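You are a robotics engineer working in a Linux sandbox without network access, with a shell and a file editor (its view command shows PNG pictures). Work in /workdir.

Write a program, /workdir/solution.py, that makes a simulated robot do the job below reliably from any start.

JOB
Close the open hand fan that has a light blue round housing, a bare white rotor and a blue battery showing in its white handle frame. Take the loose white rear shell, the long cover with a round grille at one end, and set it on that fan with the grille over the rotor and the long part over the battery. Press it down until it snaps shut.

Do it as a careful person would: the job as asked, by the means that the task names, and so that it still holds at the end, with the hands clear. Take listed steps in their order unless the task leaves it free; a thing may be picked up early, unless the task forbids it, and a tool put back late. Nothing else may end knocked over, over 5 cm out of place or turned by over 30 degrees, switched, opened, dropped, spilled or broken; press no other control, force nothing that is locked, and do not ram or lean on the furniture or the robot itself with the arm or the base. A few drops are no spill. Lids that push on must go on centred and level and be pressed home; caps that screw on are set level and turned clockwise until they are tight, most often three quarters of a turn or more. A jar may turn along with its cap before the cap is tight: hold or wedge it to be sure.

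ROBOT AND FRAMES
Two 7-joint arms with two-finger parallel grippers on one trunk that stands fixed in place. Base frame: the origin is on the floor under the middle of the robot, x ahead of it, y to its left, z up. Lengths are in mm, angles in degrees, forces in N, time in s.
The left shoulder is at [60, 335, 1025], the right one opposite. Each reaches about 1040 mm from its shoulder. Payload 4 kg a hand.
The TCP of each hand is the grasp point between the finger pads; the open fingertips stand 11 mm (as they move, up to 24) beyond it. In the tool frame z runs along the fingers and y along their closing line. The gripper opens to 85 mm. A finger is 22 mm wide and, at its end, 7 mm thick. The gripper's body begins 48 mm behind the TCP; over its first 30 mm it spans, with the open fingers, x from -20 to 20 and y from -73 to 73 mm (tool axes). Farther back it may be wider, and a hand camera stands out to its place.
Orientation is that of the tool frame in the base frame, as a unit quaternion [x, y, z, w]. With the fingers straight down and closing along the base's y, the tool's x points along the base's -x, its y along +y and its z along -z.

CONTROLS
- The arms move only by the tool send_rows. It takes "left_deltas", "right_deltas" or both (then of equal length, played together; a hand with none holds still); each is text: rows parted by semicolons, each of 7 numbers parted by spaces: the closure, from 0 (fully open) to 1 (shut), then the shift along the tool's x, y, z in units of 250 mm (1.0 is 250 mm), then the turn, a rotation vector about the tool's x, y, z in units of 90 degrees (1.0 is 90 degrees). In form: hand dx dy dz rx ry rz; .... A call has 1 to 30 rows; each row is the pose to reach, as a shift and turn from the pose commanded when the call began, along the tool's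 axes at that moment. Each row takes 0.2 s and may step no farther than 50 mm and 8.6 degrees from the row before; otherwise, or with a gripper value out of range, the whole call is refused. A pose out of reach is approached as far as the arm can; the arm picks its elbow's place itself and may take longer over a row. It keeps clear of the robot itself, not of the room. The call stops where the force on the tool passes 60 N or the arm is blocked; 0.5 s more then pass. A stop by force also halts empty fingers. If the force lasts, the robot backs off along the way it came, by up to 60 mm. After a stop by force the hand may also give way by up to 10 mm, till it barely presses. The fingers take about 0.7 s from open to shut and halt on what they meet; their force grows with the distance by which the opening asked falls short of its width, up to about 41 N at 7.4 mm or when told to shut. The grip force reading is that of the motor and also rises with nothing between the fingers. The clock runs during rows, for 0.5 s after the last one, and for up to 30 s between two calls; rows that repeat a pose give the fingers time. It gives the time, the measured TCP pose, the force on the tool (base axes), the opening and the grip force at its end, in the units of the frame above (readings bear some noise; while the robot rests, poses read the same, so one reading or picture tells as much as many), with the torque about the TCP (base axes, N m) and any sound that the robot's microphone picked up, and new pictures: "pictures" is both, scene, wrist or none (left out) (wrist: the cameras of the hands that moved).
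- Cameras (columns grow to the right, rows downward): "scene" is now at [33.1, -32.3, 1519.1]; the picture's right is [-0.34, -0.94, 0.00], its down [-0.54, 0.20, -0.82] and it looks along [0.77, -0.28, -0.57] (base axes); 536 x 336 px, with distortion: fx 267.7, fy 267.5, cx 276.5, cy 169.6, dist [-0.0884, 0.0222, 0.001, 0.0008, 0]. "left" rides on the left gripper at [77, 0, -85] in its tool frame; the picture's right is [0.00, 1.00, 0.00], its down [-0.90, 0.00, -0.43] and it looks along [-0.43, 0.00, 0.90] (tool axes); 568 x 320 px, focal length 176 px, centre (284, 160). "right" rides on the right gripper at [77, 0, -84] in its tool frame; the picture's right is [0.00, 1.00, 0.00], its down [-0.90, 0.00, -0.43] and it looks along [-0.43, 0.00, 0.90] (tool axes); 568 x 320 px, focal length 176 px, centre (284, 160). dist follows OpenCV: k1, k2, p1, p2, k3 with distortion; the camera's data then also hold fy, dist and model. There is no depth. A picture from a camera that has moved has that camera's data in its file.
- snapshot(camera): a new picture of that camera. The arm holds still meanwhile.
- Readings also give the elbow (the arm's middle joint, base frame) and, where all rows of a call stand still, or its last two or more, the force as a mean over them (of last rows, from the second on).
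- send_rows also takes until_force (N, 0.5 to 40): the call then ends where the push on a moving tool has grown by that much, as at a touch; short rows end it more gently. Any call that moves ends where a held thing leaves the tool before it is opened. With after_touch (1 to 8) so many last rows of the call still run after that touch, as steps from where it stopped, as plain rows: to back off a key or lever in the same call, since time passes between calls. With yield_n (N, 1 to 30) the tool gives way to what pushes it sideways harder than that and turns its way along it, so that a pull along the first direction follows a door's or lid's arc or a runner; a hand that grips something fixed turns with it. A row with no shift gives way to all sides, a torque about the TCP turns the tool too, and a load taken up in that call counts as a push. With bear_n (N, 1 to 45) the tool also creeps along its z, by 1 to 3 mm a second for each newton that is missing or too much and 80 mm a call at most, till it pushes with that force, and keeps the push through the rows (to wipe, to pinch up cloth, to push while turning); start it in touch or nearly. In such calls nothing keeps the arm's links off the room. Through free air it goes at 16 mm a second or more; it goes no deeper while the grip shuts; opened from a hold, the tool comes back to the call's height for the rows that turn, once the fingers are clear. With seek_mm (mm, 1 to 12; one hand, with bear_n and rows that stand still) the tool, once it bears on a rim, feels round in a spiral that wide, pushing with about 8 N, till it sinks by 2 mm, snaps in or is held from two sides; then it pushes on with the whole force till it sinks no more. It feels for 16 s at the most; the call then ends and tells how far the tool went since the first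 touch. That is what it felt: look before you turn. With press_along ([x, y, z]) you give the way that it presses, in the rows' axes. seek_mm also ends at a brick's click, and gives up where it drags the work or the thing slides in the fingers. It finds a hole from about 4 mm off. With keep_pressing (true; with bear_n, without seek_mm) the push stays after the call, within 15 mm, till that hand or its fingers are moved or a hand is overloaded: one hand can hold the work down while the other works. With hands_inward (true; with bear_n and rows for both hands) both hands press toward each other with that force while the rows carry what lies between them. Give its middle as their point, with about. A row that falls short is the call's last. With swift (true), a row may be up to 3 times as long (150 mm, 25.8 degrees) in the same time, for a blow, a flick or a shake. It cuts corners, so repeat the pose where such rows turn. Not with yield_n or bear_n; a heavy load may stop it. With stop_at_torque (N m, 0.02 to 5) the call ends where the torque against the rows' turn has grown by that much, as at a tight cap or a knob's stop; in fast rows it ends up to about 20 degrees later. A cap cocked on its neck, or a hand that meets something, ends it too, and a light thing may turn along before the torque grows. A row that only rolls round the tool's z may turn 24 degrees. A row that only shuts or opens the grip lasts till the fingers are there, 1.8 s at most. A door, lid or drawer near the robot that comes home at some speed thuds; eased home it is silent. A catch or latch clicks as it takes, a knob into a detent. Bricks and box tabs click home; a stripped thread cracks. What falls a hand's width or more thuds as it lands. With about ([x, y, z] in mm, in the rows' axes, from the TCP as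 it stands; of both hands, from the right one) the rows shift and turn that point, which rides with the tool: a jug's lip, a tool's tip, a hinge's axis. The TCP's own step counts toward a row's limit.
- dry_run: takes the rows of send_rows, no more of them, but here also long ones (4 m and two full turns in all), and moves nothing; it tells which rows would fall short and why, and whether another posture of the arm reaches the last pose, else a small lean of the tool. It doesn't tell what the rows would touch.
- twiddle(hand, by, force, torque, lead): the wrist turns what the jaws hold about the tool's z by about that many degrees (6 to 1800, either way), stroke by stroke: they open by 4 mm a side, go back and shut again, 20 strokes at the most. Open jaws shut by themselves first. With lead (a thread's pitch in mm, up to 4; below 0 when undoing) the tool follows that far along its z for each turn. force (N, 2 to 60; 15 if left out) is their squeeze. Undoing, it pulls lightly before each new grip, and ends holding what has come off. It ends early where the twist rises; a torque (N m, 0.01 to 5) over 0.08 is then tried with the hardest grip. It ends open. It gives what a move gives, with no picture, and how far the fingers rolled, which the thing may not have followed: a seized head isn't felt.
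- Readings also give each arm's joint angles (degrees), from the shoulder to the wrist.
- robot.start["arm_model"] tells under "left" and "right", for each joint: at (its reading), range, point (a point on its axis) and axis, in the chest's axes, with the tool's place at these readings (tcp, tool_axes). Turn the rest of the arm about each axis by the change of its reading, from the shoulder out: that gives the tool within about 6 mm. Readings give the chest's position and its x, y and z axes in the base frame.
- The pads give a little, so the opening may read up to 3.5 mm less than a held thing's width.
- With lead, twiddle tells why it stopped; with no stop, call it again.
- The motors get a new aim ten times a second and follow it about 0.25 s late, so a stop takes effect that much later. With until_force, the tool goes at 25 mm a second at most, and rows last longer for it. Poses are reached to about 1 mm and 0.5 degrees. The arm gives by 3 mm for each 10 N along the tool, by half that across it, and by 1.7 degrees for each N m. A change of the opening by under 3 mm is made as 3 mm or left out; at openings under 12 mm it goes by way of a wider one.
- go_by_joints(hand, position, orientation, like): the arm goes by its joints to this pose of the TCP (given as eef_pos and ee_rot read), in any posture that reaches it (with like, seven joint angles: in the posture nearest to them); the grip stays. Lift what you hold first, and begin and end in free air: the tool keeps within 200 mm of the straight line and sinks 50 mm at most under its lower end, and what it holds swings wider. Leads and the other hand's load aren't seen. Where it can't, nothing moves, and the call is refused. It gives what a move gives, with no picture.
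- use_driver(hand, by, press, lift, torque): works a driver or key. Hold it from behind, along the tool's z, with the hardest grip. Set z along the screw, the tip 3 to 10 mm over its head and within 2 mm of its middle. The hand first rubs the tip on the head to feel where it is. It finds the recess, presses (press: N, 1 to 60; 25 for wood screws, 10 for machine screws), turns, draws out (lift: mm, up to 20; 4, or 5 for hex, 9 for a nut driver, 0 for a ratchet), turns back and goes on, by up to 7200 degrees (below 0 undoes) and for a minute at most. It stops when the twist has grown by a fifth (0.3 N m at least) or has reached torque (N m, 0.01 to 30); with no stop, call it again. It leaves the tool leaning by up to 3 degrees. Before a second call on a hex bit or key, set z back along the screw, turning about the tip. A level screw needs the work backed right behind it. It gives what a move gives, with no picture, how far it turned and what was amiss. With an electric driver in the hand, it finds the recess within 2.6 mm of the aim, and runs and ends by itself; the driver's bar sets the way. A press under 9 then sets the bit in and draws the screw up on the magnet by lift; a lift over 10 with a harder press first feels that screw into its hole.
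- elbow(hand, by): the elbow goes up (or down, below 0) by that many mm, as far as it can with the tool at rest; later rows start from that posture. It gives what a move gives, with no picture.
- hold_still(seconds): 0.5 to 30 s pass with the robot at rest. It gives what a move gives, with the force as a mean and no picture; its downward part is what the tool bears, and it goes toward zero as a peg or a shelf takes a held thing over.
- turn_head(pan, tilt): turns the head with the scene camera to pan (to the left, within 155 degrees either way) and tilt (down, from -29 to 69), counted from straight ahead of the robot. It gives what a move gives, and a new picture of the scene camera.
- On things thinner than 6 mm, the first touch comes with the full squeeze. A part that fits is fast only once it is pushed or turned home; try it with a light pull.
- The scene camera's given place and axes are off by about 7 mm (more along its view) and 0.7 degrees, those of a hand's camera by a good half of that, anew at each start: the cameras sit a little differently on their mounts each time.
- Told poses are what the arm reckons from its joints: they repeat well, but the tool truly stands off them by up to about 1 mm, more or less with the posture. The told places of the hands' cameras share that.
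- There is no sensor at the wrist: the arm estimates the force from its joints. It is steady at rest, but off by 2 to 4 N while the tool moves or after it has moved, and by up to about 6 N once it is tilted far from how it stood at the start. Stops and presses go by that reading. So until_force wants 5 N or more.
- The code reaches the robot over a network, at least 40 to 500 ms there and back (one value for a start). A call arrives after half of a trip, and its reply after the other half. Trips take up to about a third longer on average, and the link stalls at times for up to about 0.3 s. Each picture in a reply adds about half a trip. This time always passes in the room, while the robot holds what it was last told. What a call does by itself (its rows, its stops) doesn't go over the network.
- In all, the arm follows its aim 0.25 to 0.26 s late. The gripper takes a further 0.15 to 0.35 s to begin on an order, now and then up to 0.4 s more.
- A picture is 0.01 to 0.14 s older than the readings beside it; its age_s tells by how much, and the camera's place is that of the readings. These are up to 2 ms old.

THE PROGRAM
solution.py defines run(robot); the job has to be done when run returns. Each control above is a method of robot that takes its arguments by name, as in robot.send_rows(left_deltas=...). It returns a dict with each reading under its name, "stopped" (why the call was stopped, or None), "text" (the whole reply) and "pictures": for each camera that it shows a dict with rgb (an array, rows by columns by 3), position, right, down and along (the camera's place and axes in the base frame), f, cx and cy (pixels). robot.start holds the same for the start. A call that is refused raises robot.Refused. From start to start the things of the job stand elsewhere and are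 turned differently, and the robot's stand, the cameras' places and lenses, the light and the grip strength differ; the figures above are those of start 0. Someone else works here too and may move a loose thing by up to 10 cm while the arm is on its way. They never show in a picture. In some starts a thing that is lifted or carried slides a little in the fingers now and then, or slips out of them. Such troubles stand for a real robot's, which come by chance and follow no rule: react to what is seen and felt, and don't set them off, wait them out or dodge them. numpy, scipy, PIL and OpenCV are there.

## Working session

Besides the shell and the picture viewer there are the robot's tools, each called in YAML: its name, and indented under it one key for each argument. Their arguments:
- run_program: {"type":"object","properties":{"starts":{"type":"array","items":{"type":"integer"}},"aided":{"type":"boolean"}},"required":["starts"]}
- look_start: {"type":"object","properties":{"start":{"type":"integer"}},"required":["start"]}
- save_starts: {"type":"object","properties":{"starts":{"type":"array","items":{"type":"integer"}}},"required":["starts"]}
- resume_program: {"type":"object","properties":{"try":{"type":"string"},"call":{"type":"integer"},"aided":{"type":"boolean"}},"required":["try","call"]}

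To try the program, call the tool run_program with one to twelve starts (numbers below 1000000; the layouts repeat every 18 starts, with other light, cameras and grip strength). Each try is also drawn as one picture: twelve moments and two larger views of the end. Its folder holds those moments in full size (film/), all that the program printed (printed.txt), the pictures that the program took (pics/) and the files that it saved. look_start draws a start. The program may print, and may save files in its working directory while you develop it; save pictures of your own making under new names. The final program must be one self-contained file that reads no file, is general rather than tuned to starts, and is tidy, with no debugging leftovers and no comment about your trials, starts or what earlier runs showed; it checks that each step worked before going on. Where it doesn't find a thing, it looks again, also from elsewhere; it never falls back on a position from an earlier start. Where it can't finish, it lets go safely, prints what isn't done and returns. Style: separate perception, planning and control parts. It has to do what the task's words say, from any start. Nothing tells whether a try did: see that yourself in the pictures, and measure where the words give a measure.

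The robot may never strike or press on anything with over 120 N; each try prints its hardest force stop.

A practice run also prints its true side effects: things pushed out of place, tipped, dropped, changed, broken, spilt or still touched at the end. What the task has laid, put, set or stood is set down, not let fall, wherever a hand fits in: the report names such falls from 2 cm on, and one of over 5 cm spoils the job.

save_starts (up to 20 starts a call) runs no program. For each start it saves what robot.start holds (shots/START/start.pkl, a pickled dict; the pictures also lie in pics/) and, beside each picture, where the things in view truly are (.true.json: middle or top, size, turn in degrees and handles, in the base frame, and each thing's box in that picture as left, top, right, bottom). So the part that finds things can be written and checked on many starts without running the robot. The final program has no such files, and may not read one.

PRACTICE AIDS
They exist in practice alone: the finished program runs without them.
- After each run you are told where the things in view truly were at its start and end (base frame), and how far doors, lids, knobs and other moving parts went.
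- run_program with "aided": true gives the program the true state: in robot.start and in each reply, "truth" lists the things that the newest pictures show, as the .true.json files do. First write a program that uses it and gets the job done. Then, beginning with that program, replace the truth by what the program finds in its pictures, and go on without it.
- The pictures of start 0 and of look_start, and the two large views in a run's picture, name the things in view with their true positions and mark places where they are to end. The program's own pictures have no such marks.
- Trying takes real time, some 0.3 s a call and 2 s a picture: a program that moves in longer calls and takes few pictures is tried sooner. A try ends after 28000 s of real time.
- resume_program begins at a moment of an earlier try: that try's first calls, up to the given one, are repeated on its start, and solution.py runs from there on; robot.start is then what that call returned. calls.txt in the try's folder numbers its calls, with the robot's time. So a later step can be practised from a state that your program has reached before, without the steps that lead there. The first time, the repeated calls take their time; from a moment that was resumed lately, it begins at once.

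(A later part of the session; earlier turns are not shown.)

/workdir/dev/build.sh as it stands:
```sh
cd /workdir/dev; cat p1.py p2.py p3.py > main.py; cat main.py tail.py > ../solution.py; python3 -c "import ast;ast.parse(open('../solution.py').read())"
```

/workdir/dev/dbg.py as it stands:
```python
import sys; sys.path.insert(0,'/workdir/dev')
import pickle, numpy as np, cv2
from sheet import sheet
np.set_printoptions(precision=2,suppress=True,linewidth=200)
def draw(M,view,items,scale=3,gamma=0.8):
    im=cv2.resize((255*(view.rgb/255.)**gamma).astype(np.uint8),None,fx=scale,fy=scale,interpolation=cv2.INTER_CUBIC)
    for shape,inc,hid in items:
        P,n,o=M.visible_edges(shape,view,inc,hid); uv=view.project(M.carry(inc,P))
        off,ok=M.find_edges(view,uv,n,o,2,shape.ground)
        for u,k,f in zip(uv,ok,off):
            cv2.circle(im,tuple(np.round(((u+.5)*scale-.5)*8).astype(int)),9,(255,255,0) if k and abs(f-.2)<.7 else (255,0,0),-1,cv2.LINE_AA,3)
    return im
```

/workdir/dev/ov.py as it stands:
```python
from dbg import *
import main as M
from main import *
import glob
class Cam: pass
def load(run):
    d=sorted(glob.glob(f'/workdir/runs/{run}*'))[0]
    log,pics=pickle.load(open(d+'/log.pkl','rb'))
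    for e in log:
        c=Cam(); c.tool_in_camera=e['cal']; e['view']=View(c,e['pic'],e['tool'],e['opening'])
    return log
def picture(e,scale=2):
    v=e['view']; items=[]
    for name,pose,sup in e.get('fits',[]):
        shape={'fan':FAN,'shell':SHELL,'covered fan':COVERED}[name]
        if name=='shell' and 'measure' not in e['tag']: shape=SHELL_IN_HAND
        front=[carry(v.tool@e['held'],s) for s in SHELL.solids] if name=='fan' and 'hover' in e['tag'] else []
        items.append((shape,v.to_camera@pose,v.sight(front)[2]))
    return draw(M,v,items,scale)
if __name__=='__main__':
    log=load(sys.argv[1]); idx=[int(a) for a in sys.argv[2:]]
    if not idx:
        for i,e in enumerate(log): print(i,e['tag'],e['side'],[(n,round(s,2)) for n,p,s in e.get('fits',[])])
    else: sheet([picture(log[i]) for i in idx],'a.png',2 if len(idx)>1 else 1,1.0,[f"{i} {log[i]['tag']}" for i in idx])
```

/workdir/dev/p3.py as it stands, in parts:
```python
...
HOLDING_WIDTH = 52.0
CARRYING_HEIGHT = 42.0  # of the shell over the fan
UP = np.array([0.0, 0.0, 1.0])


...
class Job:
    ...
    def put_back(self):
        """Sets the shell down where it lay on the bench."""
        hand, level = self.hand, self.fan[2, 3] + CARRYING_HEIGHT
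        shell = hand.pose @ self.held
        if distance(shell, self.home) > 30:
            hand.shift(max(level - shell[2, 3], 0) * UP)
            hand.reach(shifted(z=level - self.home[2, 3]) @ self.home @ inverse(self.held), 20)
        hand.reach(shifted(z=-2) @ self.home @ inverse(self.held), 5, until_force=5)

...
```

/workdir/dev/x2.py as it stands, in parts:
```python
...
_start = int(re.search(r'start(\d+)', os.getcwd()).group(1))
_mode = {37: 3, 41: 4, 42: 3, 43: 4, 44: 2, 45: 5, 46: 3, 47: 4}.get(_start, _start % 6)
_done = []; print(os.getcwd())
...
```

```bash
cd /workdir; sed -n '/DROP/,$p' runs/034_start43/trace.txt | cut -c1-220 | sed -n 8,36p; echo; sed -n '/DROP/,$p' runs/034_start45/trace.txt | cut -c1-220 | sed -n 12,34p; cd dev; python3 ov.py 034_start43 | sed -n 9,16p; python3 ov.py 034_start43 10 11 12 13
```

```text
Setback: the shell is not in the hand.
   37.6 withdraw l [821.7 -18.3 853.7] F [ 0.2 -0.9  2.1] o 85.3 0.1   frame[786, -22, 781]2/7 shell[786, -38, 795]9/28
   39.6 withdraw l [821.4 -18.5 958.4] F [-0.9 -3.   2.8] o 85.3 0.0   frame[786, -22, 781]2/7 shell[786, -38, 795]9/28
   40.8 withdraw l [821.3 -18.5 958.8] F [-0.9 -1.7  2.5] o 85.3 0.0   frame[786, -22, 781]2/7 shell[786, -38, 795]9/28
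   42.8 survey.look_from l [ 669.8  139.9 1019.3] F [-1.5 -1.8  1.7] o 85.3 0.0   frame[786, -22, 781]2/7 shell[786, -38, 795]9/28
   45.2 survey.look_from r [ 669.1 -139.4 1018.5] F [0.7 0.4 0.9] o 85.3 0.1   frame[786, -22, 781]2/7 shell[786, -38, 795]9/28
   54.8 _choose2.choose_grip r [ 499.7 -399.6 1049.9] F [ 0.6 -0.3  1. ] o 85.3 0.0   frame[786, -22, 781]2/7 shell[786, -38, 795]9/28
SCENE [838.4 -21.6 788.    1.8  -7.6   0.1] [834.6 -29.9 796.3   4.   -8.9  26.1] Grip(side='left', sign=-1, lean=42) 6.17 rank 0 6 True
   56.1 pick l [ 669.9  140.2 1079.4] F [ 0.1 -1.4  1.5] o 85.3 0.1   frame[786, -22, 781]2/7 shell[786, -38, 795]9/28
   59.3 pick.measure l [775.7 -69.3 913.4] F [-0.1 -0.2  2.9] o 85.3 0.0   frame[786, -22, 781]2/7 shell[786, -38, 795]9/28
   61.6 pick.measure l [814.2 -57.  857.2] F [0.1 0.2 2.7] o 85.3 0.0   frame[786, -22, 781]2/7 shell[786, -38, 795]9/28
FIT pick.measure shell [837.6 -29.9 793.5   3.8  -8.6  27.1] 0.96 
   64.7 pick l [823.3 -35.5 813.6] F [ 0.4 -1.1  4.2] o 85.3 0.0   frame[786, -22, 781]2/7 shell[786, -38, 795]9/28
FIT pick shell [836.9 -29.5 793.8   4.   -8.9  27.3] 0.76 
   67.2 pick l [-0.3 -7.9  6.4 27.7 -0.6  2.9] F [-0.8 -1.5  3.1] o 59.2 35.5   frame[786, -22, 781]2/7 shell[787, -38, 795]9/28
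   68.8 pick l [ 4.1 -7.5 42.3 27.8 -0.6  2.9] F [ 0.6 -0.3  1.9] o 59.2 36.4   frame[786, -22, 781]2/7 shell[787, -37, 831]9/28
FIT pick shell [836.8 -28.8 830.6   4.7 -10.   26.2] 0.73 [-0.2  0.5 -0.1 -1.2 -0.9  0.6]
Setback: the shell lay askew at the fan and goes back to the bench.
   70.0 withdraw.put_back l [ 3.8 -7.3 42.2 26.5 -1.6  3.2] F [ 0.6 -0.2  1.9] o 59.2 35.5   frame[786, -22, 781]2/7 shell[787, -37, 831]9/28
   73.3 withdraw.put_back l [-42.1 192.4  48.3  -0.2   1.6  -2.2] F [-0.6 -0.5  2.5] o 59.2 35.5   frame[775, 37, 784]-65/90 shell[733, 170, 835]-1/5
   76.6 withdraw.put_back l [-50.8 191.3  -5.9  -0.1   1.1  -2.2] F [-1.6 -1.1  3.3] o 59.2 35.6 stopped in row 13 (left hand): the force on the tool changed  frame[775, 37, 784]-65/90 shell[732, 169, 780]-1/5
   78.2 withdraw l [770.3 172.8 796.4] F [-1.4 -1.2  2.4] o 84.8 0.2   frame[775, 37, 784]-65/90 shell[733, 169, 779]-1/6
   80.8 withdraw l [770.7 173.5 959.3] F [-0.8 -0.2  2.3] o 84.8 0.0   frame[775, 37, 784]-65/90 shell[733, 169, 779]-1/6
   82.0 withdraw l [770.6 173.5 958.8] F [-0.8 -0.2  2.3] o 84.8 0.1   frame[775, 37, 784]-65/90 shell[733, 169, 779]-1/6
   84.5 survey.look_from l [ 669.1  139.4 1020.6] F [ 0.7 -1.2  2.1] o 84.8 0.1   frame[775, 37, 784]-65/90 shell[733, 169, 779]-1/6
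   87.0 survey.look_from r [ 669.8 -140.1 1019.1] F [-0.7  1.   0.4] o 85.3 0.0   frame[775, 37, 784]-65/90 shell[733, 169, 779]-1/6
   96.8 survey.look_from l [ 730.3  220.  1018.4] F [-0.1 -1.7  1.3] o 84.8 0.1   frame[775, 37, 784]-65/90 shell[733, 169, 779]-1/6
   98.2 survey.look_from r [ 730.2  -80.2 1020.3] F [-0.8  0.   0.7] o 85.3 0.0   frame[775, 37, 784]-65/90 shell[733, 169, 779]-1/6
   105.7 survey.look_from r [ 600.4 -221.  1020.2] F [ 0.6  0.2 -0.4] o 85.3 0.1   frame[775, 37, 784]-65/90 shell[733, 169, 779]-1/6

   49.9 survey.look_from l [ 670.7  140.9 1020. ] F [-0.5 -0.2  0.6] o 85.1 0.0   frame[787, -23, 781]10/7 shell[786, -28, 799]8/17
   52.4 survey.look_from r [ 670.8 -140.3 1018.8] F [0.  0.  0.3] o 85.1 0.1   frame[787, -23, 781]10/7 shell[786, -28, 799]8/17
   60.3 _choose2.choose_grip l [ 499.1  399.9 1050. ] F [-0.3 -0.7  0.8] o 85.1 0.0   frame[787, -23, 781]10/7 shell[786, -28, 799]8/17
SCENE [837.3 -21.2 789.4   2.2  -7.6   0.2] [836.5 -19.8 793.9   6.4  -4.8  15.4] Grip(side='right', sign=1, lean=30) 4.12 rank 0 6 True
   62.1 pick r [ 670.2 -140.1 1079.1] F [ 0.5 -0.4  0. ] o 85.1 0.0   frame[787, -23, 781]10/7 shell[786, -28, 799]8/17
   64.6 pick.measure r [799.2 -77.4 918.9] F [ 0.4 -1.7 -0.5] o 85.1 0.0   frame[787, -23, 781]10/7 shell[786, -28, 799]8/17
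   66.7 pick.measure r [824.4 -43.6 857.7] F [ 0.5 -1.6  0.8] o 85.1 0.1   frame[787, -23, 781]10/7 shell[786, -28, 799]8/17
FIT pick.measure shell [835.4 -18.8 794.3   7.   -5.2  16.9] 0.72 
   70.0 pick r [826.4 -30.9 816.9] F [-0.3 -2.4  1.1] o 85.1 0.1   frame[787, -23, 781]10/7 shell[786, -28, 799]8/17
FIT pick shell [835.4 -18.6 794.1   7.   -5.2  16.6] 0.6 
   72.8 pick r [-0.9  2.4  4.8 17.3  3.1  4.3] F [-1.2 -2.9  0.8] o 59.5 24.8   frame[787, -23, 781]10/7 shell[786, -28, 799]8/17
   74.5 pick r [ 3.8  2.8 42.  17.3  3.1  4.3] F [-0.5 -2.2  0.4] o 59.5 25.3   frame[787, -23, 781]10/7 shell[786, -28, 837]8/17
FIT pick shell [833.1 -16.8 830.2  13.4  -2.3  16.3] 0.6 [-2.1  1.8 -1.6 -0.3  4.7  5.3]
Setback: the shell lay askew at the fan and goes back to the bench.
   77.5 withdraw.put_back r [ 1.4  4.7 41.9 17.   6.9 10.3] F [-0.1 -2.1 -0.2] o 59.5 24.9   frame[787, -23, 781]10/7 shell[786, -28, 838]8/17
   80.8 withdraw.put_back r [-41.4 192.7  47.   -0.6   1.6  -2.1] F [-0.2 -2.6  0.7] o 59.5 24.7   frame[787, -23, 781]10/7 shell[734, 172, 834]-5/11
   84.1 withdraw.put_back r [-45.9 191.8  -9.9  -0.2   1.3  -2.5] F [ 0.6 -0.9  4.4] o 59.5 24.4   frame[787, -23, 781]10/7 shell[735, 171, 780]-6/7
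   86.0 withdraw r [772.4 163.9 797.7] F [-0.3 -1.8  0.8] o 85.1 0.1   frame[787, -23, 781]10/7 shell[734, 171, 779]-6/6
   88.7 withdraw r [771.3 164.8 960.1] F [-1.4 -0.8  0.7] o 85.1 0.1   frame[787, -23, 781]10/7 shell[734, 171, 779]-6/6
   90.1 withdraw r [771.6 164.4 960.3] F [-1.4 -0.9  0.8] o 85.1 0.0   frame[787, -23, 781]10/7 shell[734, 171, 779]-6/6
   92.8 survey.look_from r [ 670.7 -140.  1020.6] F [ 0.5 -0.2  0.3] o 85.1 0.1   frame[787, -23, 781]10/7 shell[734, 171, 779]-6/6
   95.2 survey.look_from l [ 671.   140.2 1017.7] F [ 0.6 -0.1  1.1] o 85.1 0.1   frame[787, -23, 781]10/7 shell[734, 171, 779]-6/6
   100.0 _choose2.choose_grip r [ 499.9 -399.9 1050.7] F [0.6 0.9 0.3] o 85.1 0.0   frame[787, -23, 781]10/7 shell[734, 171, 779]-6/6
8 survey.look_from left []
9 survey.look_from right []
10 pick.measure left []
11 pick.measure left [('shell', np.float64(0.96))]
12 pick left [('shell', np.float64(0.76))]
13 pick left [('shell', np.float64(0.73))]
14 survey.look_from left []
15 survey.look_from right []
```

View /workdir/dev/a.png

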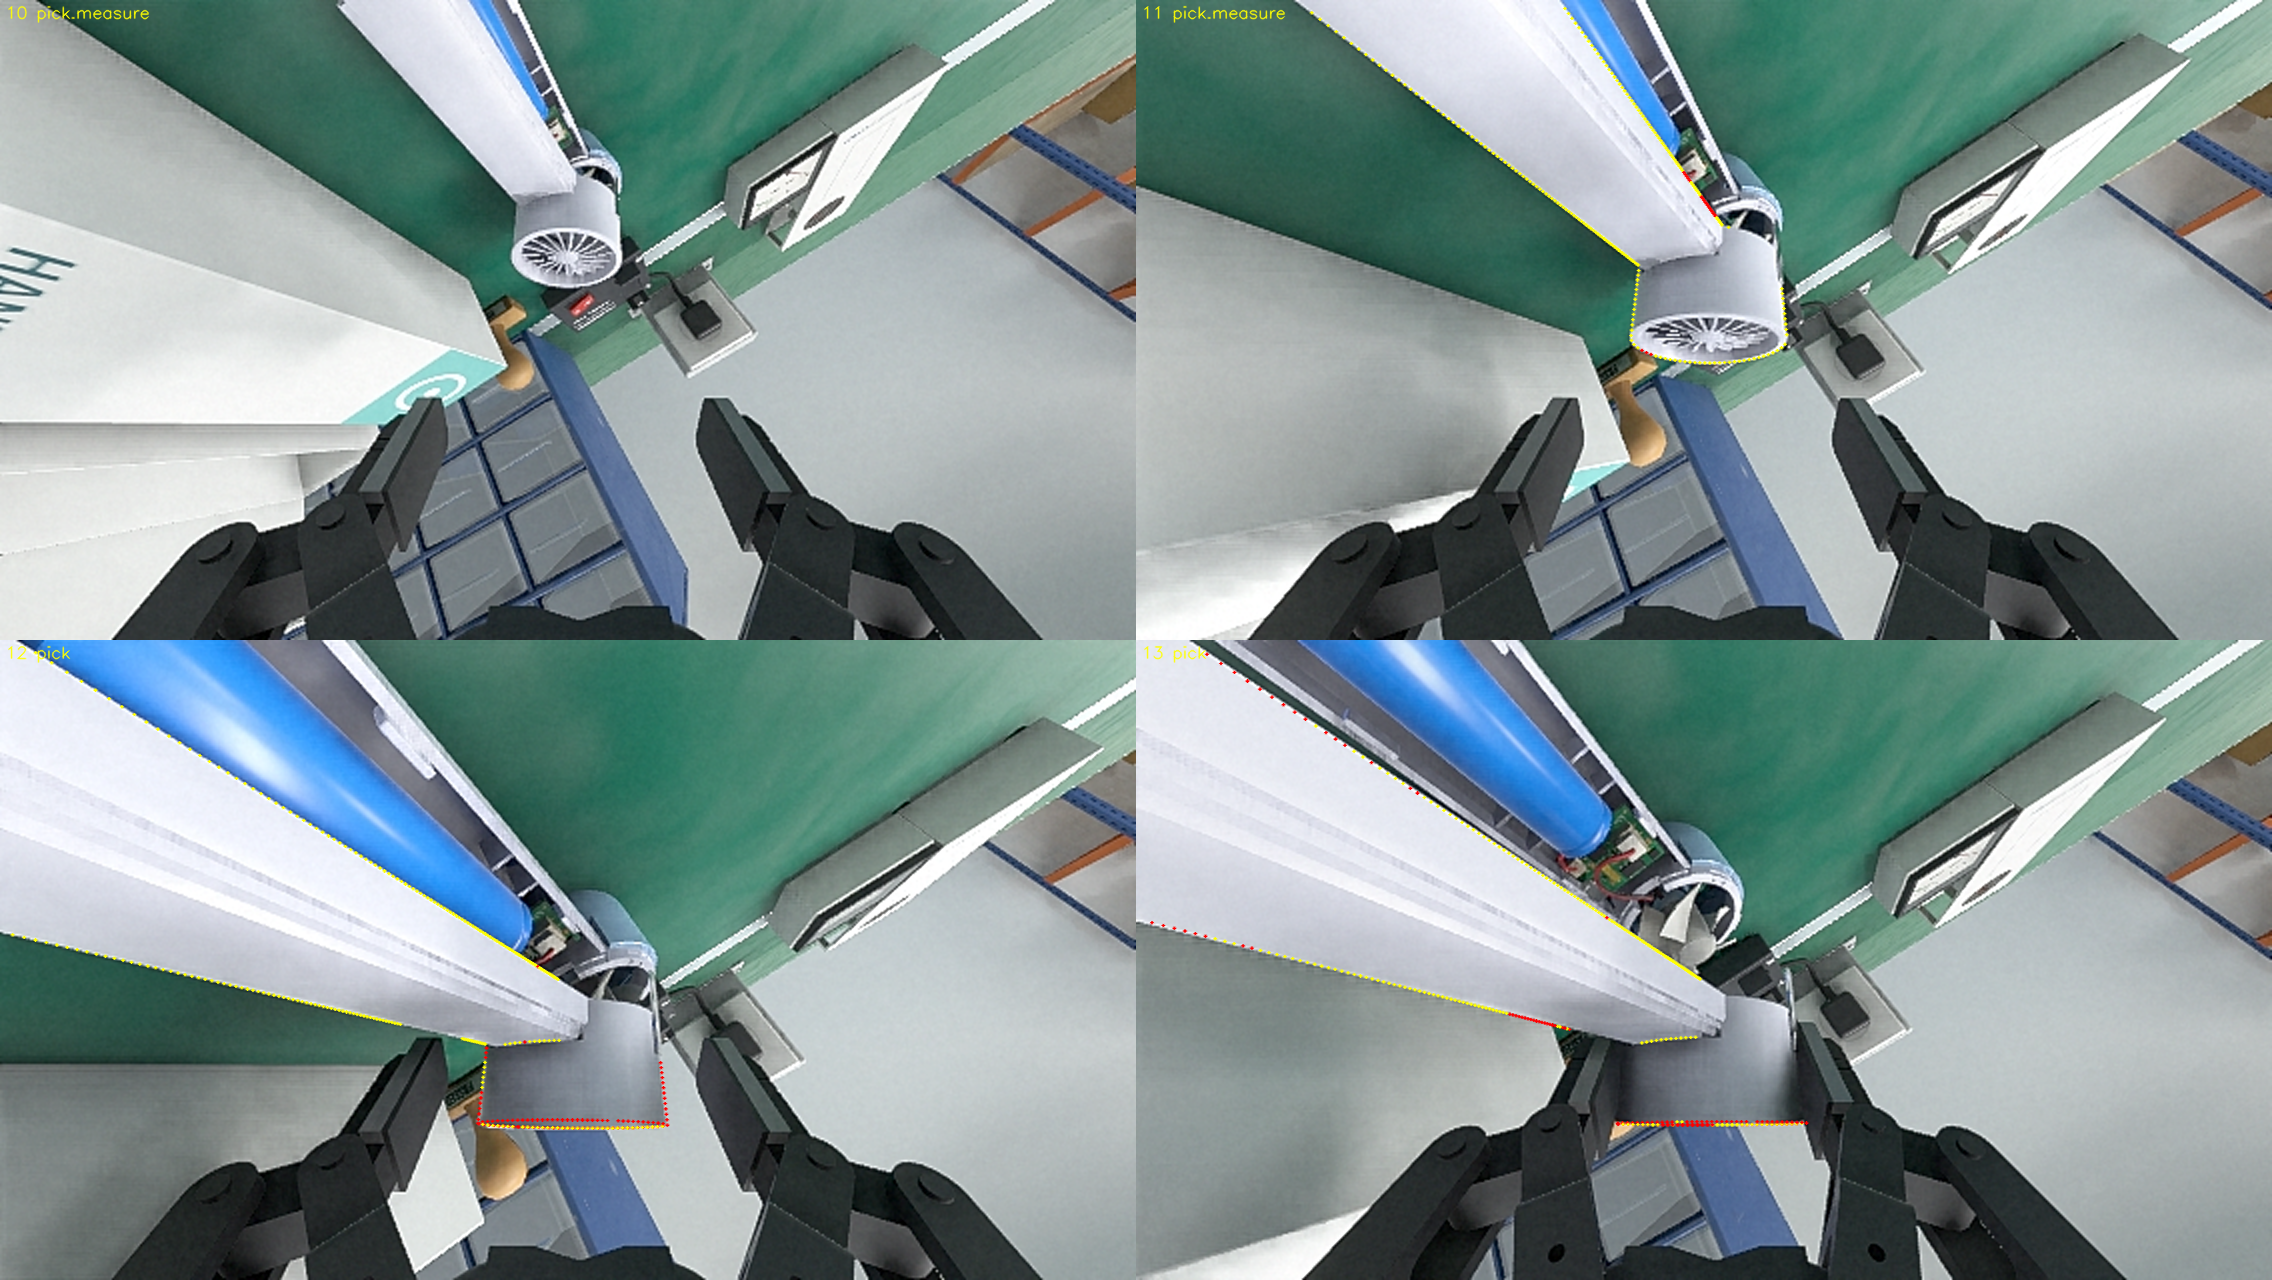

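```bash
cd /workdir/dev; python3 - <<'EOF'
s=open('p3.py').read()
def rep(a,b):
    global s
    assert s.count(a)==1,a
    s=s.replace(a,b)
rep('''        hand, level = self.hand, self.fan[2, 3] + CARRYING_HEIGHT
''','''        hand, level = self.hand, self.fan[2, 3] + RETURN_HEIGHT
''')
rep('''CARRYING_HEIGHT = 42.0  # of the shell over the fan
''','''CARRYING_HEIGHT = 42.0  # of the shell over the fan
RETURN_HEIGHT = 75.0    # the same for a shell that may hang askew
''')
open('p3.py','w').write(s)
EOF
sh build.sh; sed -i 's/_mode = {37: 3/_mode = {60: 2, 61: 3, 62: 4, 63: 1, 64: 3, 65: 4, 66: 2, 37: 3/' x2.py; cat main.py tail.py x2.py > ../solution.py
```

```text
(no output)
```

run_program:
  starts: [43,60,61,62,64,66]
  aided: true

```text
start 43: the program ran to its end; ended at 163 s after 102 calls; force stops 0; side effects: none; picture: runs/035_start43/film.png
truly, at the start (base frame, mm): handle frame middle [786.0, -22.0, 781.0], turned -88.0 degrees; box lid middle [775.0, -313.0, 881.0], turned to 100.0 degrees (shut 0.0, open 170.0); packed fan box middle [775.0, -157.0, 799.0], turned -90.0 degrees; empty fan box middle [775.0, -267.0, 799.0], turned -90.0 degrees; rear shell middle [733.0, 170.0, 779.0], turned -90.0 degrees; battery cell middle [751.0, -23.0, 777.0], turned -88.0 degrees; driver lever middle [831.0, 353.0, 802.0], turned to -0.0 degrees (shut 0.0, open 7.0); fan rotor middle [836.0, -20.0, 796.0], turned to 0.0 degrees (shut 0.0, open 360.0); electric screwdriver middle [822.0, 350.0, 778.0], turned -71.0 degrees; open hand fan middle [838.0, -20.0, 776.0], turned -88.0 degrees; wiping cloth middle [741.0, -462.0, 763.0], its own corners [[663.0, -389.0, 767.0], [669.0, -536.0, 763.0], [816.0, -534.0, 764.0], [810.0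, -386.0, 763.0]], 100% lying open
truly, at the end (base frame, mm): handle frame middle [790.0, -22.0, 781.0], turned -88.0 degrees; rear shell middle [790.0, -22.0, 793.0], turned -88.0 degrees; open hand fan middle [842.0, -20.0, 776.0], turned -88.0 degrees; packed fan box middle [775.0, -157.0, 799.0], turned -90.0 degrees; rubber stamp middle [935.0, -137.0, 798.0], turned -90.0 degrees; charger switch middle [969.0, -62.0, 787.0], turned to -0.0 degrees (shut 0.0, open 20.0); cell charger middle [995.0, -40.0, 780.0], turned -90.0 degrees; empty fan box middle [775.0, -267.0, 799.0], turned -90.0 degrees; box lid middle [775.0, -313.0, 881.0], turned to 100.0 degrees (shut 0.0, open 170.0); cell charger cord middle [1066.0, 0.0, 769.0]; second left small parts cabinet drawer middle [1075.0, -184.0, 935.0], slid to 0.0 (shut 0.0, open 125.0); top left small parts cabinet drawer middle [1075.0, -184.0, 1008.0], slid to 0.0 (shut 0.0, open 125.0); third left small parts cabinet drawer middle [1075.0, -184.0, 862.0], slid to 0.0 (shut 0.0, open 125.0); cell charger plug middle [1112.0, 40.0, 830.0], turned -90.0 degrees; bottom left small parts cabinet drawer middle [1075.0, -184.0, 789.0], slid to 0.0 (shut 0.0, open 125.0); air speed tester middle [1053.0, 192.0, 778.0], turned -90.0 degrees
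truly, parts that move: box lid turns from 0 (shut) to 170 (open) degrees: 100 at the start, 100 to 100 on the way, 100 at the end; driver lever turns from 0 (shut) to 7 (open) degrees: -0 at the start, -0 to -0 on the way, -0 at the end; fan rotor turns from 0 (shut) to 360 (open) degrees: 0 at the start, 0 to 7.4 on the way, 5 at the end; charger switch turns from 0 (shut) to 20 (open) degrees: -0 at the start, -0 to -0 on the way, -0 at the end; top left small parts cabinet drawer slides from 0 (shut) to 125 (open) mm: 0 at the start, 0 to 0 on the way, 0 at the end; second left small parts cabinet drawer slides from 0 (shut) to 125 (open) mm: 0 at the start, 0 to 0 on the way, 0 at the end; third left small parts cabinet drawer slides from 0 (shut) to 125 (open) mm: 0 at the start, 0 to 0 on the way, 0 at the end; direction slide slides from 0 (shut) to 6 (open) mm: 0 at the start, 0 to 0 on the way, 0 at the end
/workdir/runs/035_start43
DROP 4
Setback: the shell is not in the hand.
Setback: the shell lay askew at the fan and goes back to the bench.
The shell has snapped shut on the fan.

start 60: the program ran to its end; ended at 418 s after 256 calls; force stops 0; side effects: shell tipped; picture: runs/035_start60/film.png
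truly, at the start (base frame, mm): handle frame middle [786.0, -72.0, 781.0], turned -88.0 degrees; battery cell middle [751.0, -73.0, 777.0], turned -88.0 degrees; packed fan box middle [815.0, -255.0, 799.0], turned -90.0 degrees; fan rotor middle [836.0, -70.0, 796.0], turned to 0.0 degrees (shut 0.0, open 360.0); box lid middle [815.0, -411.0, 881.0], turned to 100.0 degrees (shut 0.0, open 170.0); empty fan box middle [815.0, -365.0, 799.0], turned -90.0 degrees; open hand fan middle [838.0, -70.0, 776.0], turned -88.0 degrees; rear shell middle [733.0, 120.0, 779.0], turned -90.0 degrees
truly, at the end (base frame, mm): handle frame middle [786.0, -72.0, 781.0], turned -88.0 degrees; rear shell middle [774.0, 40.0, 779.0], turned 110.0 degrees; fan rotor middle [836.0, -70.0, 796.0], turned to -13.2 degrees (shut 0.0, open 360.0); motor plug middle [793.0, -65.0, 784.0], turned -88.0 degrees; motor lead middle [802.0, -74.0, 787.0]; open hand fan middle [838.0, -70.0, 776.0], turned -88.0 degrees; battery cell middle [751.0, -73.0, 777.0], turned -88.0 degrees; driver lever middle [831.0, 303.0, 802.0], turned to -0.0 degrees (shut 0.0, open 7.0); charger switch middle [969.0, -112.0, 787.0], turned to -0.0 degrees (shut 0.0, open 20.0); air speed tester middle [1054.0, 142.0, 778.0], turned -90.0 degrees; electric screwdriver middle [822.0, 300.0, 778.0], turned -71.0 degrees; cell charger middle [995.0, -90.0, 780.0], turned -90.0 degrees; cell charger plug middle [1112.0, -10.0, 830.0], turned -90.0 degrees; cell charger cord middle [1066.0, -50.0, 769.0]; driver bit middle [927.0, 335.0, 778.0], turned to 0.0 degrees (shut 0.0, open 360.0); packed fan box middle [815.0, -255.0, 799.0], turned -90.0 degrees
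truly, parts that move: fan rotor turns from 0 (shut) to 360 (open) degrees: 0 at the start, -13.2 to 0 on the way, -13.2 at the end; box lid turns from 0 (shut) to 170 (open) degrees: 100 at the start, 100 to 100 on the way, 100 at the end; charger switch turns from 0 (shut) to 20 (open) degrees: -0 at the start, -0 to -0 on the way, -0 at the end; top left small parts cabinet drawer slides from 0 (shut) to 125 (open) mm: 0 at the start, 0 to 0 on the way, 0 at the end; second left small parts cabinet drawer slides from 0 (shut) to 125 (open) mm: 0 at the start, 0 to 0 on the way, 0 at the end; third left small parts cabinet drawer slides from 0 (shut) to 125 (open) mm: 0 at the start, 0 to 0 on the way, 0 at the end; driver lever turns from 0 (shut) to 7 (open) degrees: -0 at the start, -0 to -0 on the way, -0 at the end; fan button slides from 0 (shut) to 1 (open) mm: -0 at the start, -0 to -0 on the way, -0 at the end
/workdir/runs/035_start60
DROP 2
Setback: the shell is not in the hand.
Setback: the shell is not where it was expected.
Setback: the shell is not where it was expected.
Setback: the shell is not where it was expected.
Setback: the shell is not where it was expected.
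Setback: the shell is not where it was expected.
Setback: the shell is not where it was expected.
Setback: the shell is not where it was expected.
Setback: the shell is not where it was expected.
Setback: the shell is not where it was expected.
Not done: the shell is not snapped onto the fan.

start 61: the program ran to its end; ended at 392 s after 252 calls; force stops 0; side effects: shell tipped; picture: runs/035_start61/film.png
truly, at the start (base frame, mm): handle frame middle [786.0, -22.0, 781.0], turned -88.0 degrees; box lid middle [775.0, -313.0, 881.0], turned to 100.0 degrees (shut 0.0, open 170.0); packed fan box middle [775.0, -157.0, 799.0], turned -90.0 degrees; rear shell middle [733.0, 170.0, 779.0], turned -90.0 degrees; battery cell middle [751.0, -23.0, 777.0], turned -88.0 degrees; empty fan box middle [775.0, -267.0, 799.0], turned -90.0 degrees
truly, at the end (base frame, mm): handle frame middle [786.0, -22.0, 781.0], turned -88.0 degrees; rear shell middle [768.0, 76.0, 779.0], turned 116.0 degrees; fan rotor middle [836.0, -20.0, 796.0], turned to -8.6 degrees (shut 0.0, open 360.0); motor plug middle [793.0, -15.0, 784.0], turned -88.0 degrees; motor lead middle [802.0, -23.0, 787.0]; battery cell middle [751.0, -23.0, 777.0], turned -88.0 degrees; open hand fan middle [838.0, -20.0, 776.0], turned -88.0 degrees; charger switch middle [969.0, -62.0, 787.0], turned to -0.0 degrees (shut 0.0, open 20.0); driver lever middle [831.0, 353.0, 802.0], turned to -0.0 degrees (shut 0.0, open 7.0); packed fan box middle [775.0, -157.0, 799.0], turned -90.0 degrees; cell charger middle [995.0, -40.0, 780.0], turned -90.0 degrees; air speed tester middle [1053.0, 192.0, 778.0], turned -90.0 degrees; electric screwdriver middle [822.0, 350.0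, 778.0], turned -71.0 degrees; rubber stamp middle [935.0, -137.0, 798.0], turned -90.0 degrees; box lid middle [775.0, -313.0, 881.0], turned to 100.0 degrees (shut 0.0, open 170.0); cell charger plug middle [1112.0, 40.0, 830.0], turned -90.0 degrees
truly, parts that move: box lid turns from 0 (shut) to 170 (open) degrees: 100 at the start, 100 to 100 on the way, 100 at the end; fan rotor turns from 0 (shut) to 360 (open) degrees: 0 at the start, -8.6 to 0 on the way, -8.6 at the end; top left small parts cabinet drawer slides from 0 (shut) to 125 (open) mm: 0 at the start, 0 to 0 on the way, 0 at the end; second left small parts cabinet drawer slides from 0 (shut) to 125 (open) mm: 0 at the start, 0 to 0 on the way, 0 at the end; top second small parts cabinet drawer slides from 0 (shut) to 125 (open) mm: 0 at the start, 0 to 0 on the way, 0 at the end; third left small parts cabinet drawer slides from 0 (shut) to 125 (open) mm: 0 at the start, 0 to 0 on the way, 0 at the end; second second small parts cabinet drawer slides from 0 (shut) to 125 (open) mm: 0 at the start, 0 to 0 on the way, 0 at the end; driver lever turns from 0 (shut) to 7 (open) degrees: -0 at the start, -0 to -0 on the way, -0 at the end
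/workdir/runs/035_start61
DROP 3
Setback: the shell is not in the hand.
Setback: the shell is not where it was expected.
Setback: the shell is not where it was expected.
Setback: the shell is not where it was expected.
Setback: the shell is not where it was expected.
Setback: the shell is not where it was expected.
Setback: the shell is not where it was expected.
Setback: the shell is not where it was expected.
Setback: the shell is not where it was expected.
Setback: the shell is not where it was expected.
Not done: the shell is not snapped onto the fan.

start 62: the program ran to its end; ended at 189 s after 110 calls; force stops 0; side effects: none; picture: runs/035_start62/film.png
truly, at the start (base frame, mm): handle frame middle [786.0, -72.0, 781.0], turned -88.0 degrees; rear shell middle [733.0, 120.0, 779.0], turned -90.0 degrees; packed fan box middle [775.0, -217.0, 799.0], turned -90.0 degrees; battery cell middle [751.0, -73.0, 777.0], turned -88.0 degrees; box lid middle [775.0, -373.0, 881.0], turned to 100.0 degrees (shut 0.0, open 170.0); empty fan box middle [775.0, -327.0, 799.0], turned -90.0 degrees; fan rotor middle [836.0, -70.0, 796.0], turned to 0.0 degrees (shut 0.0, open 360.0); driver lever middle [831.0, 303.0, 802.0], turned to -0.0 degrees (shut 0.0, open 7.0); electric screwdriver middle [822.0, 300.0, 778.0], turned -71.0 degrees; open hand fan middle [838.0, -70.0, 776.0], turned -88.0 degrees
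truly, at the end (base frame, mm): handle frame middle [790.0, -71.0, 781.0], turned -88.0 degrees; rear shell middle [790.0, -72.0, 793.0], turned -88.0 degrees; fan rotor middle [840.0, -70.0, 796.0], turned to 0.4 degrees (shut 0.0, open 360.0); battery cell middle [756.0, -72.0, 777.0], turned -88.0 degrees; open hand fan middle [843.0, -70.0, 776.0], turned -88.0 degrees; packed fan box middle [775.0, -217.0, 799.0], turned -90.0 degrees; charger switch middle [969.0, -112.0, 787.0], turned to -0.0 degrees (shut 0.0, open 20.0); rubber stamp middle [935.0, -197.0, 798.0], turned -90.0 degrees; cell charger middle [995.0, -90.0, 780.0], turned -90.0 degrees; empty fan box middle [775.0, -327.0, 799.0], turned -90.0 degrees; box lid middle [775.0, -373.0, 881.0], turned to 100.0 degrees (shut 0.0, open 170.0); cell charger cord middle [1066.0, -50.0, 769.0]; second left small parts cabinet drawer middle [1075.0, -235.0, 935.0], slid to 0.0 (shut 0.0, open 125.0); top left small parts cabinet drawer middle [1075.0, -235.0, 1008.0], slid to 0.0 (shut 0.0, open 125.0); third left small parts cabinet drawer middle [1075.0, -235.0, 862.0], slid to 0.0 (shut 0.0, open 125.0); cell charger plug middle [1112.0, -10.0, 830.0], turned -90.0 degrees
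truly, parts that move: box lid turns from 0 (shut) to 170 (open) degrees: 100 at the start, 100 to 100 on the way, 100 at the end; fan rotor turns from 0 (shut) to 360 (open) degrees: 0 at the start, 0 to 0.6 on the way, 0.4 at the end; driver lever turns from 0 (shut) to 7 (open) degrees: -0 at the start, -0 to -0 on the way, -0 at the end; charger switch turns from 0 (shut) to 20 (open) degrees: -0 at the start, -0 to -0 on the way, -0 at the end; top left small parts cabinet drawer slides from 0 (shut) to 125 (open) mm: 0 at the start, 0 to 0 on the way, 0 at the end; second left small parts cabinet drawer slides from 0 (shut) to 125 (open) mm: 0 at the start, 0 to 0 on the way, 0 at the end; third left small parts cabinet drawer slides from 0 (shut) to 125 (open) mm: 0 at the start, 0 to 0 on the way, 0 at the end; fan button slides from 0 (shut) to 1 (open) mm: -0 at the start, -0 to -0 on the way, -0 at the end
/workdir/runs/035_start62
DROP 4
Setback: the shell is not in the hand.
Setback: the shell lay askew at the fan and goes back to the bench.
The shell has snapped shut on the fan.

start 64: the program ran to its end; ended at 166 s after 100 calls; force stops 0; side effects: none; picture: runs/035_start64/film.png
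truly, at the start (base frame, mm): handle frame middle [786.0, -72.0, 781.0], turned -88.0 degrees; box lid middle [727.0, -411.0, 881.0], turned to 100.0 degrees (shut 0.0, open 170.0); packed fan box middle [727.0, -255.0, 799.0], turned -90.0 degrees; rear shell middle [733.0, 120.0, 779.0], turned -90.0 degrees; empty fan box middle [727.0, -365.0, 799.0], turned -90.0 degrees; driver lever middle [831.0, 303.0, 802.0], turned to -0.0 degrees (shut 0.0, open 7.0); electric screwdriver middle [822.0, 300.0, 778.0], turned -71.0 degrees; battery cell middle [751.0, -73.0, 777.0], turned -88.0 degrees
truly, at the end (base frame, mm): handle frame middle [798.0, -73.0, 781.0], turned -91.0 degrees; rear shell middle [798.0, -73.0, 793.0], turned -90.0 degrees; fan rotor middle [848.0, -74.0, 796.0], turned to 22.2 degrees (shut 0.0, open 360.0); battery cell middle [764.0, -72.0, 777.0], turned -91.0 degrees; open hand fan middle [851.0, -74.0, 776.0], turned -91.0 degrees; charger switch middle [969.0, -112.0, 787.0], turned to -0.0 degrees (shut 0.0, open 20.0); packed fan box middle [727.0, -255.0, 799.0], turned -90.0 degrees; rubber stamp middle [887.0, -235.0, 798.0], turned -90.0 degrees; cell charger middle [995.0, -90.0, 780.0], turned -90.0 degrees; second left small parts cabinet drawer middle [1075.0, -235.0, 935.0], slid to 0.0 (shut 0.0, open 125.0); cell charger cord middle [1066.0, -50.0, 769.0]; top left small parts cabinet drawer middle [1075.0, -235.0, 1008.0], slid to 0.0 (shut 0.0, open 125.0); third left small parts cabinet drawer middle [1075.0, -235.0, 862.0], slid to 0.0 (shut 0.0, open 125.0); empty fan box middle [727.0, -365.0, 799.0], turned -90.0 degrees; cell charger plug middle [1112.0, -10.0, 830.0], turned -90.0 degrees; box lid middle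 [727.0, -411.0, 881.0], turned to 100.0 degrees (shut 0.0, open 170.0)
truly, parts that move: box lid turns from 0 (shut) to 170 (open) degrees: 100 at the start, 100 to 100 on the way, 100 at the end; driver lever turns from 0 (shut) to 7 (open) degrees: -0 at the start, -0 to -0 on the way, -0 at the end; fan rotor turns from 0 (shut) to 360 (open) degrees: 0 at the start, -14.3 to 22.4 on the way, 22.2 at the end; charger switch turns from 0 (shut) to 20 (open) degrees: -0 at the start, -0 to -0 on the way, -0 at the end; top left small parts cabinet drawer slides from 0 (shut) to 125 (open) mm: 0 at the start, 0 to 0 on the way, 0 at the end; second left small parts cabinet drawer slides from 0 (shut) to 125 (open) mm: 0 at the start, 0 to 0 on the way, 0 at the end; third left small parts cabinet drawer slides from 0 (shut) to 125 (open) mm: 0 at the start, 0 to 0 on the way, 0 at the end; bottom left small parts cabinet drawer slides from 0 (shut) to 125 (open) mm: 0 at the start, 0 to 0 on the way, 0 at the end
/workdir/runs/035_start64
DROP 3
Setback: the shell is not in the hand.
Setback: the shell lay askew at the fan and goes back to the bench.
The shell has snapped shut on the fan.

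start 66: the program ran to its end; ended at 79 s after 50 calls; force stops 0; side effects: shell tipped; picture: runs/035_start66/film.png
truly, at the start (base frame, mm): handle frame middle [736.0, -122.0, 781.0], turned -88.0 degrees; rear shell middle [683.0, 70.0, 779.0], turned -90.0 degrees; packed fan box middle [682.0, -305.0, 799.0], turned -90.0 degrees; battery cell middle [701.0, -123.0, 777.0], turned -88.0 degrees; box lid middle [682.0, -461.0, 881.0], turned to 100.0 degrees (shut 0.0, open 170.0); driver lever middle [781.0, 253.0, 802.0], turned to -0.0 degrees (shut 0.0, open 7.0); electric screwdriver middle [772.0, 250.0, 778.0], turned -71.0 degrees
truly, at the end (base frame, mm): handle frame middle [736.0, -122.0, 781.0], turned -88.0 degrees; box lid middle [682.0, -461.0, 881.0], turned to 100.0 degrees (shut 0.0, open 170.0); empty fan box middle [682.0, -415.0, 799.0], turned -90.0 degrees; packed fan box middle [682.0, -305.0, 799.0], turned -90.0 degrees; battery cell middle [701.0, -123.0, 777.0], turned -88.0 degrees; fan rotor middle [786.0, -120.0, 796.0], turned to 29.7 degrees (shut 0.0, open 360.0); rear shell middle [724.0, 15.0, 785.0], turned 56.0 degrees; open hand fan middle [788.0, -120.0, 776.0], turned -88.0 degrees; rubber stamp middle [842.0, -285.0, 798.0], turned -90.0 degrees; wiping cloth middle [691.0, -562.0, 763.0], its own corners [[613.0, -489.0, 767.0], [619.0, -636.0, 763.0], [766.0, -634.0, 764.0], [760.0, -486.0, 763.0]], 100% lying open; charger switch middle [919.0, -162.0, 787.0], turned to -0.0 degrees (shut 0.0, open 20.0); top second small parts cabinet drawer middle [1025.0, -381.0, 1008.0], slid to 0.0 (shut 0.0, open 125.0); ink pad middle [850.0, -570.0, 768.0], turned -90.0 degrees; second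 second small parts cabinet drawer middle [1025.0, -381.0, 935.0], slid to 0.0 (shut 0.0, open 125.0); top left small parts cabinet drawer middle [1025.0, -284.0, 1008.0], slid to 0.0 (shut 0.0, open 125.0); top third small parts cabinet drawer middle [1025.0, -478.0, 1008.0], slid to 0.0 (shut 0.0, open 125.0)
truly, parts that move: box lid turns from 0 (shut) to 170 (open) degrees: 100 at the start, 100 to 100 on the way, 100 at the end; driver lever turns from 0 (shut) to 7 (open) degrees: -0 at the start, -0 to -0 on the way, -0 at the end; fan rotor turns from 0 (shut) to 360 (open) degrees: 0 at the start, 0 to 29.7 on the way, 29.7 at the end; charger switch turns from 0 (shut) to 20 (open) degrees: -0 at the start, -0 to -0 on the way, -0 at the end; top left small parts cabinet drawer slides from 0 (shut) to 125 (open) mm: 0 at the start, 0 to 0 on the way, 0 at the end; second left small parts cabinet drawer slides from 0 (shut) to 125 (open) mm: 0 at the start, 0 to 0 on the way, 0 at the end; direction slide slides from 0 (shut) to 6 (open) mm: 0 at the start, 0 to 0 on the way, 0 at the end; third left small parts cabinet drawer slides from 0 (shut) to 125 (open) mm: 0 at the start, 0 to 0 on the way, 0 at the end
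/workdir/runs/035_start66
DROP 2
Setback: the shell is not in the hand.
Giving up: the shell was not found lying grille up.
Not done: the shell is not snapped onto the fan.
```

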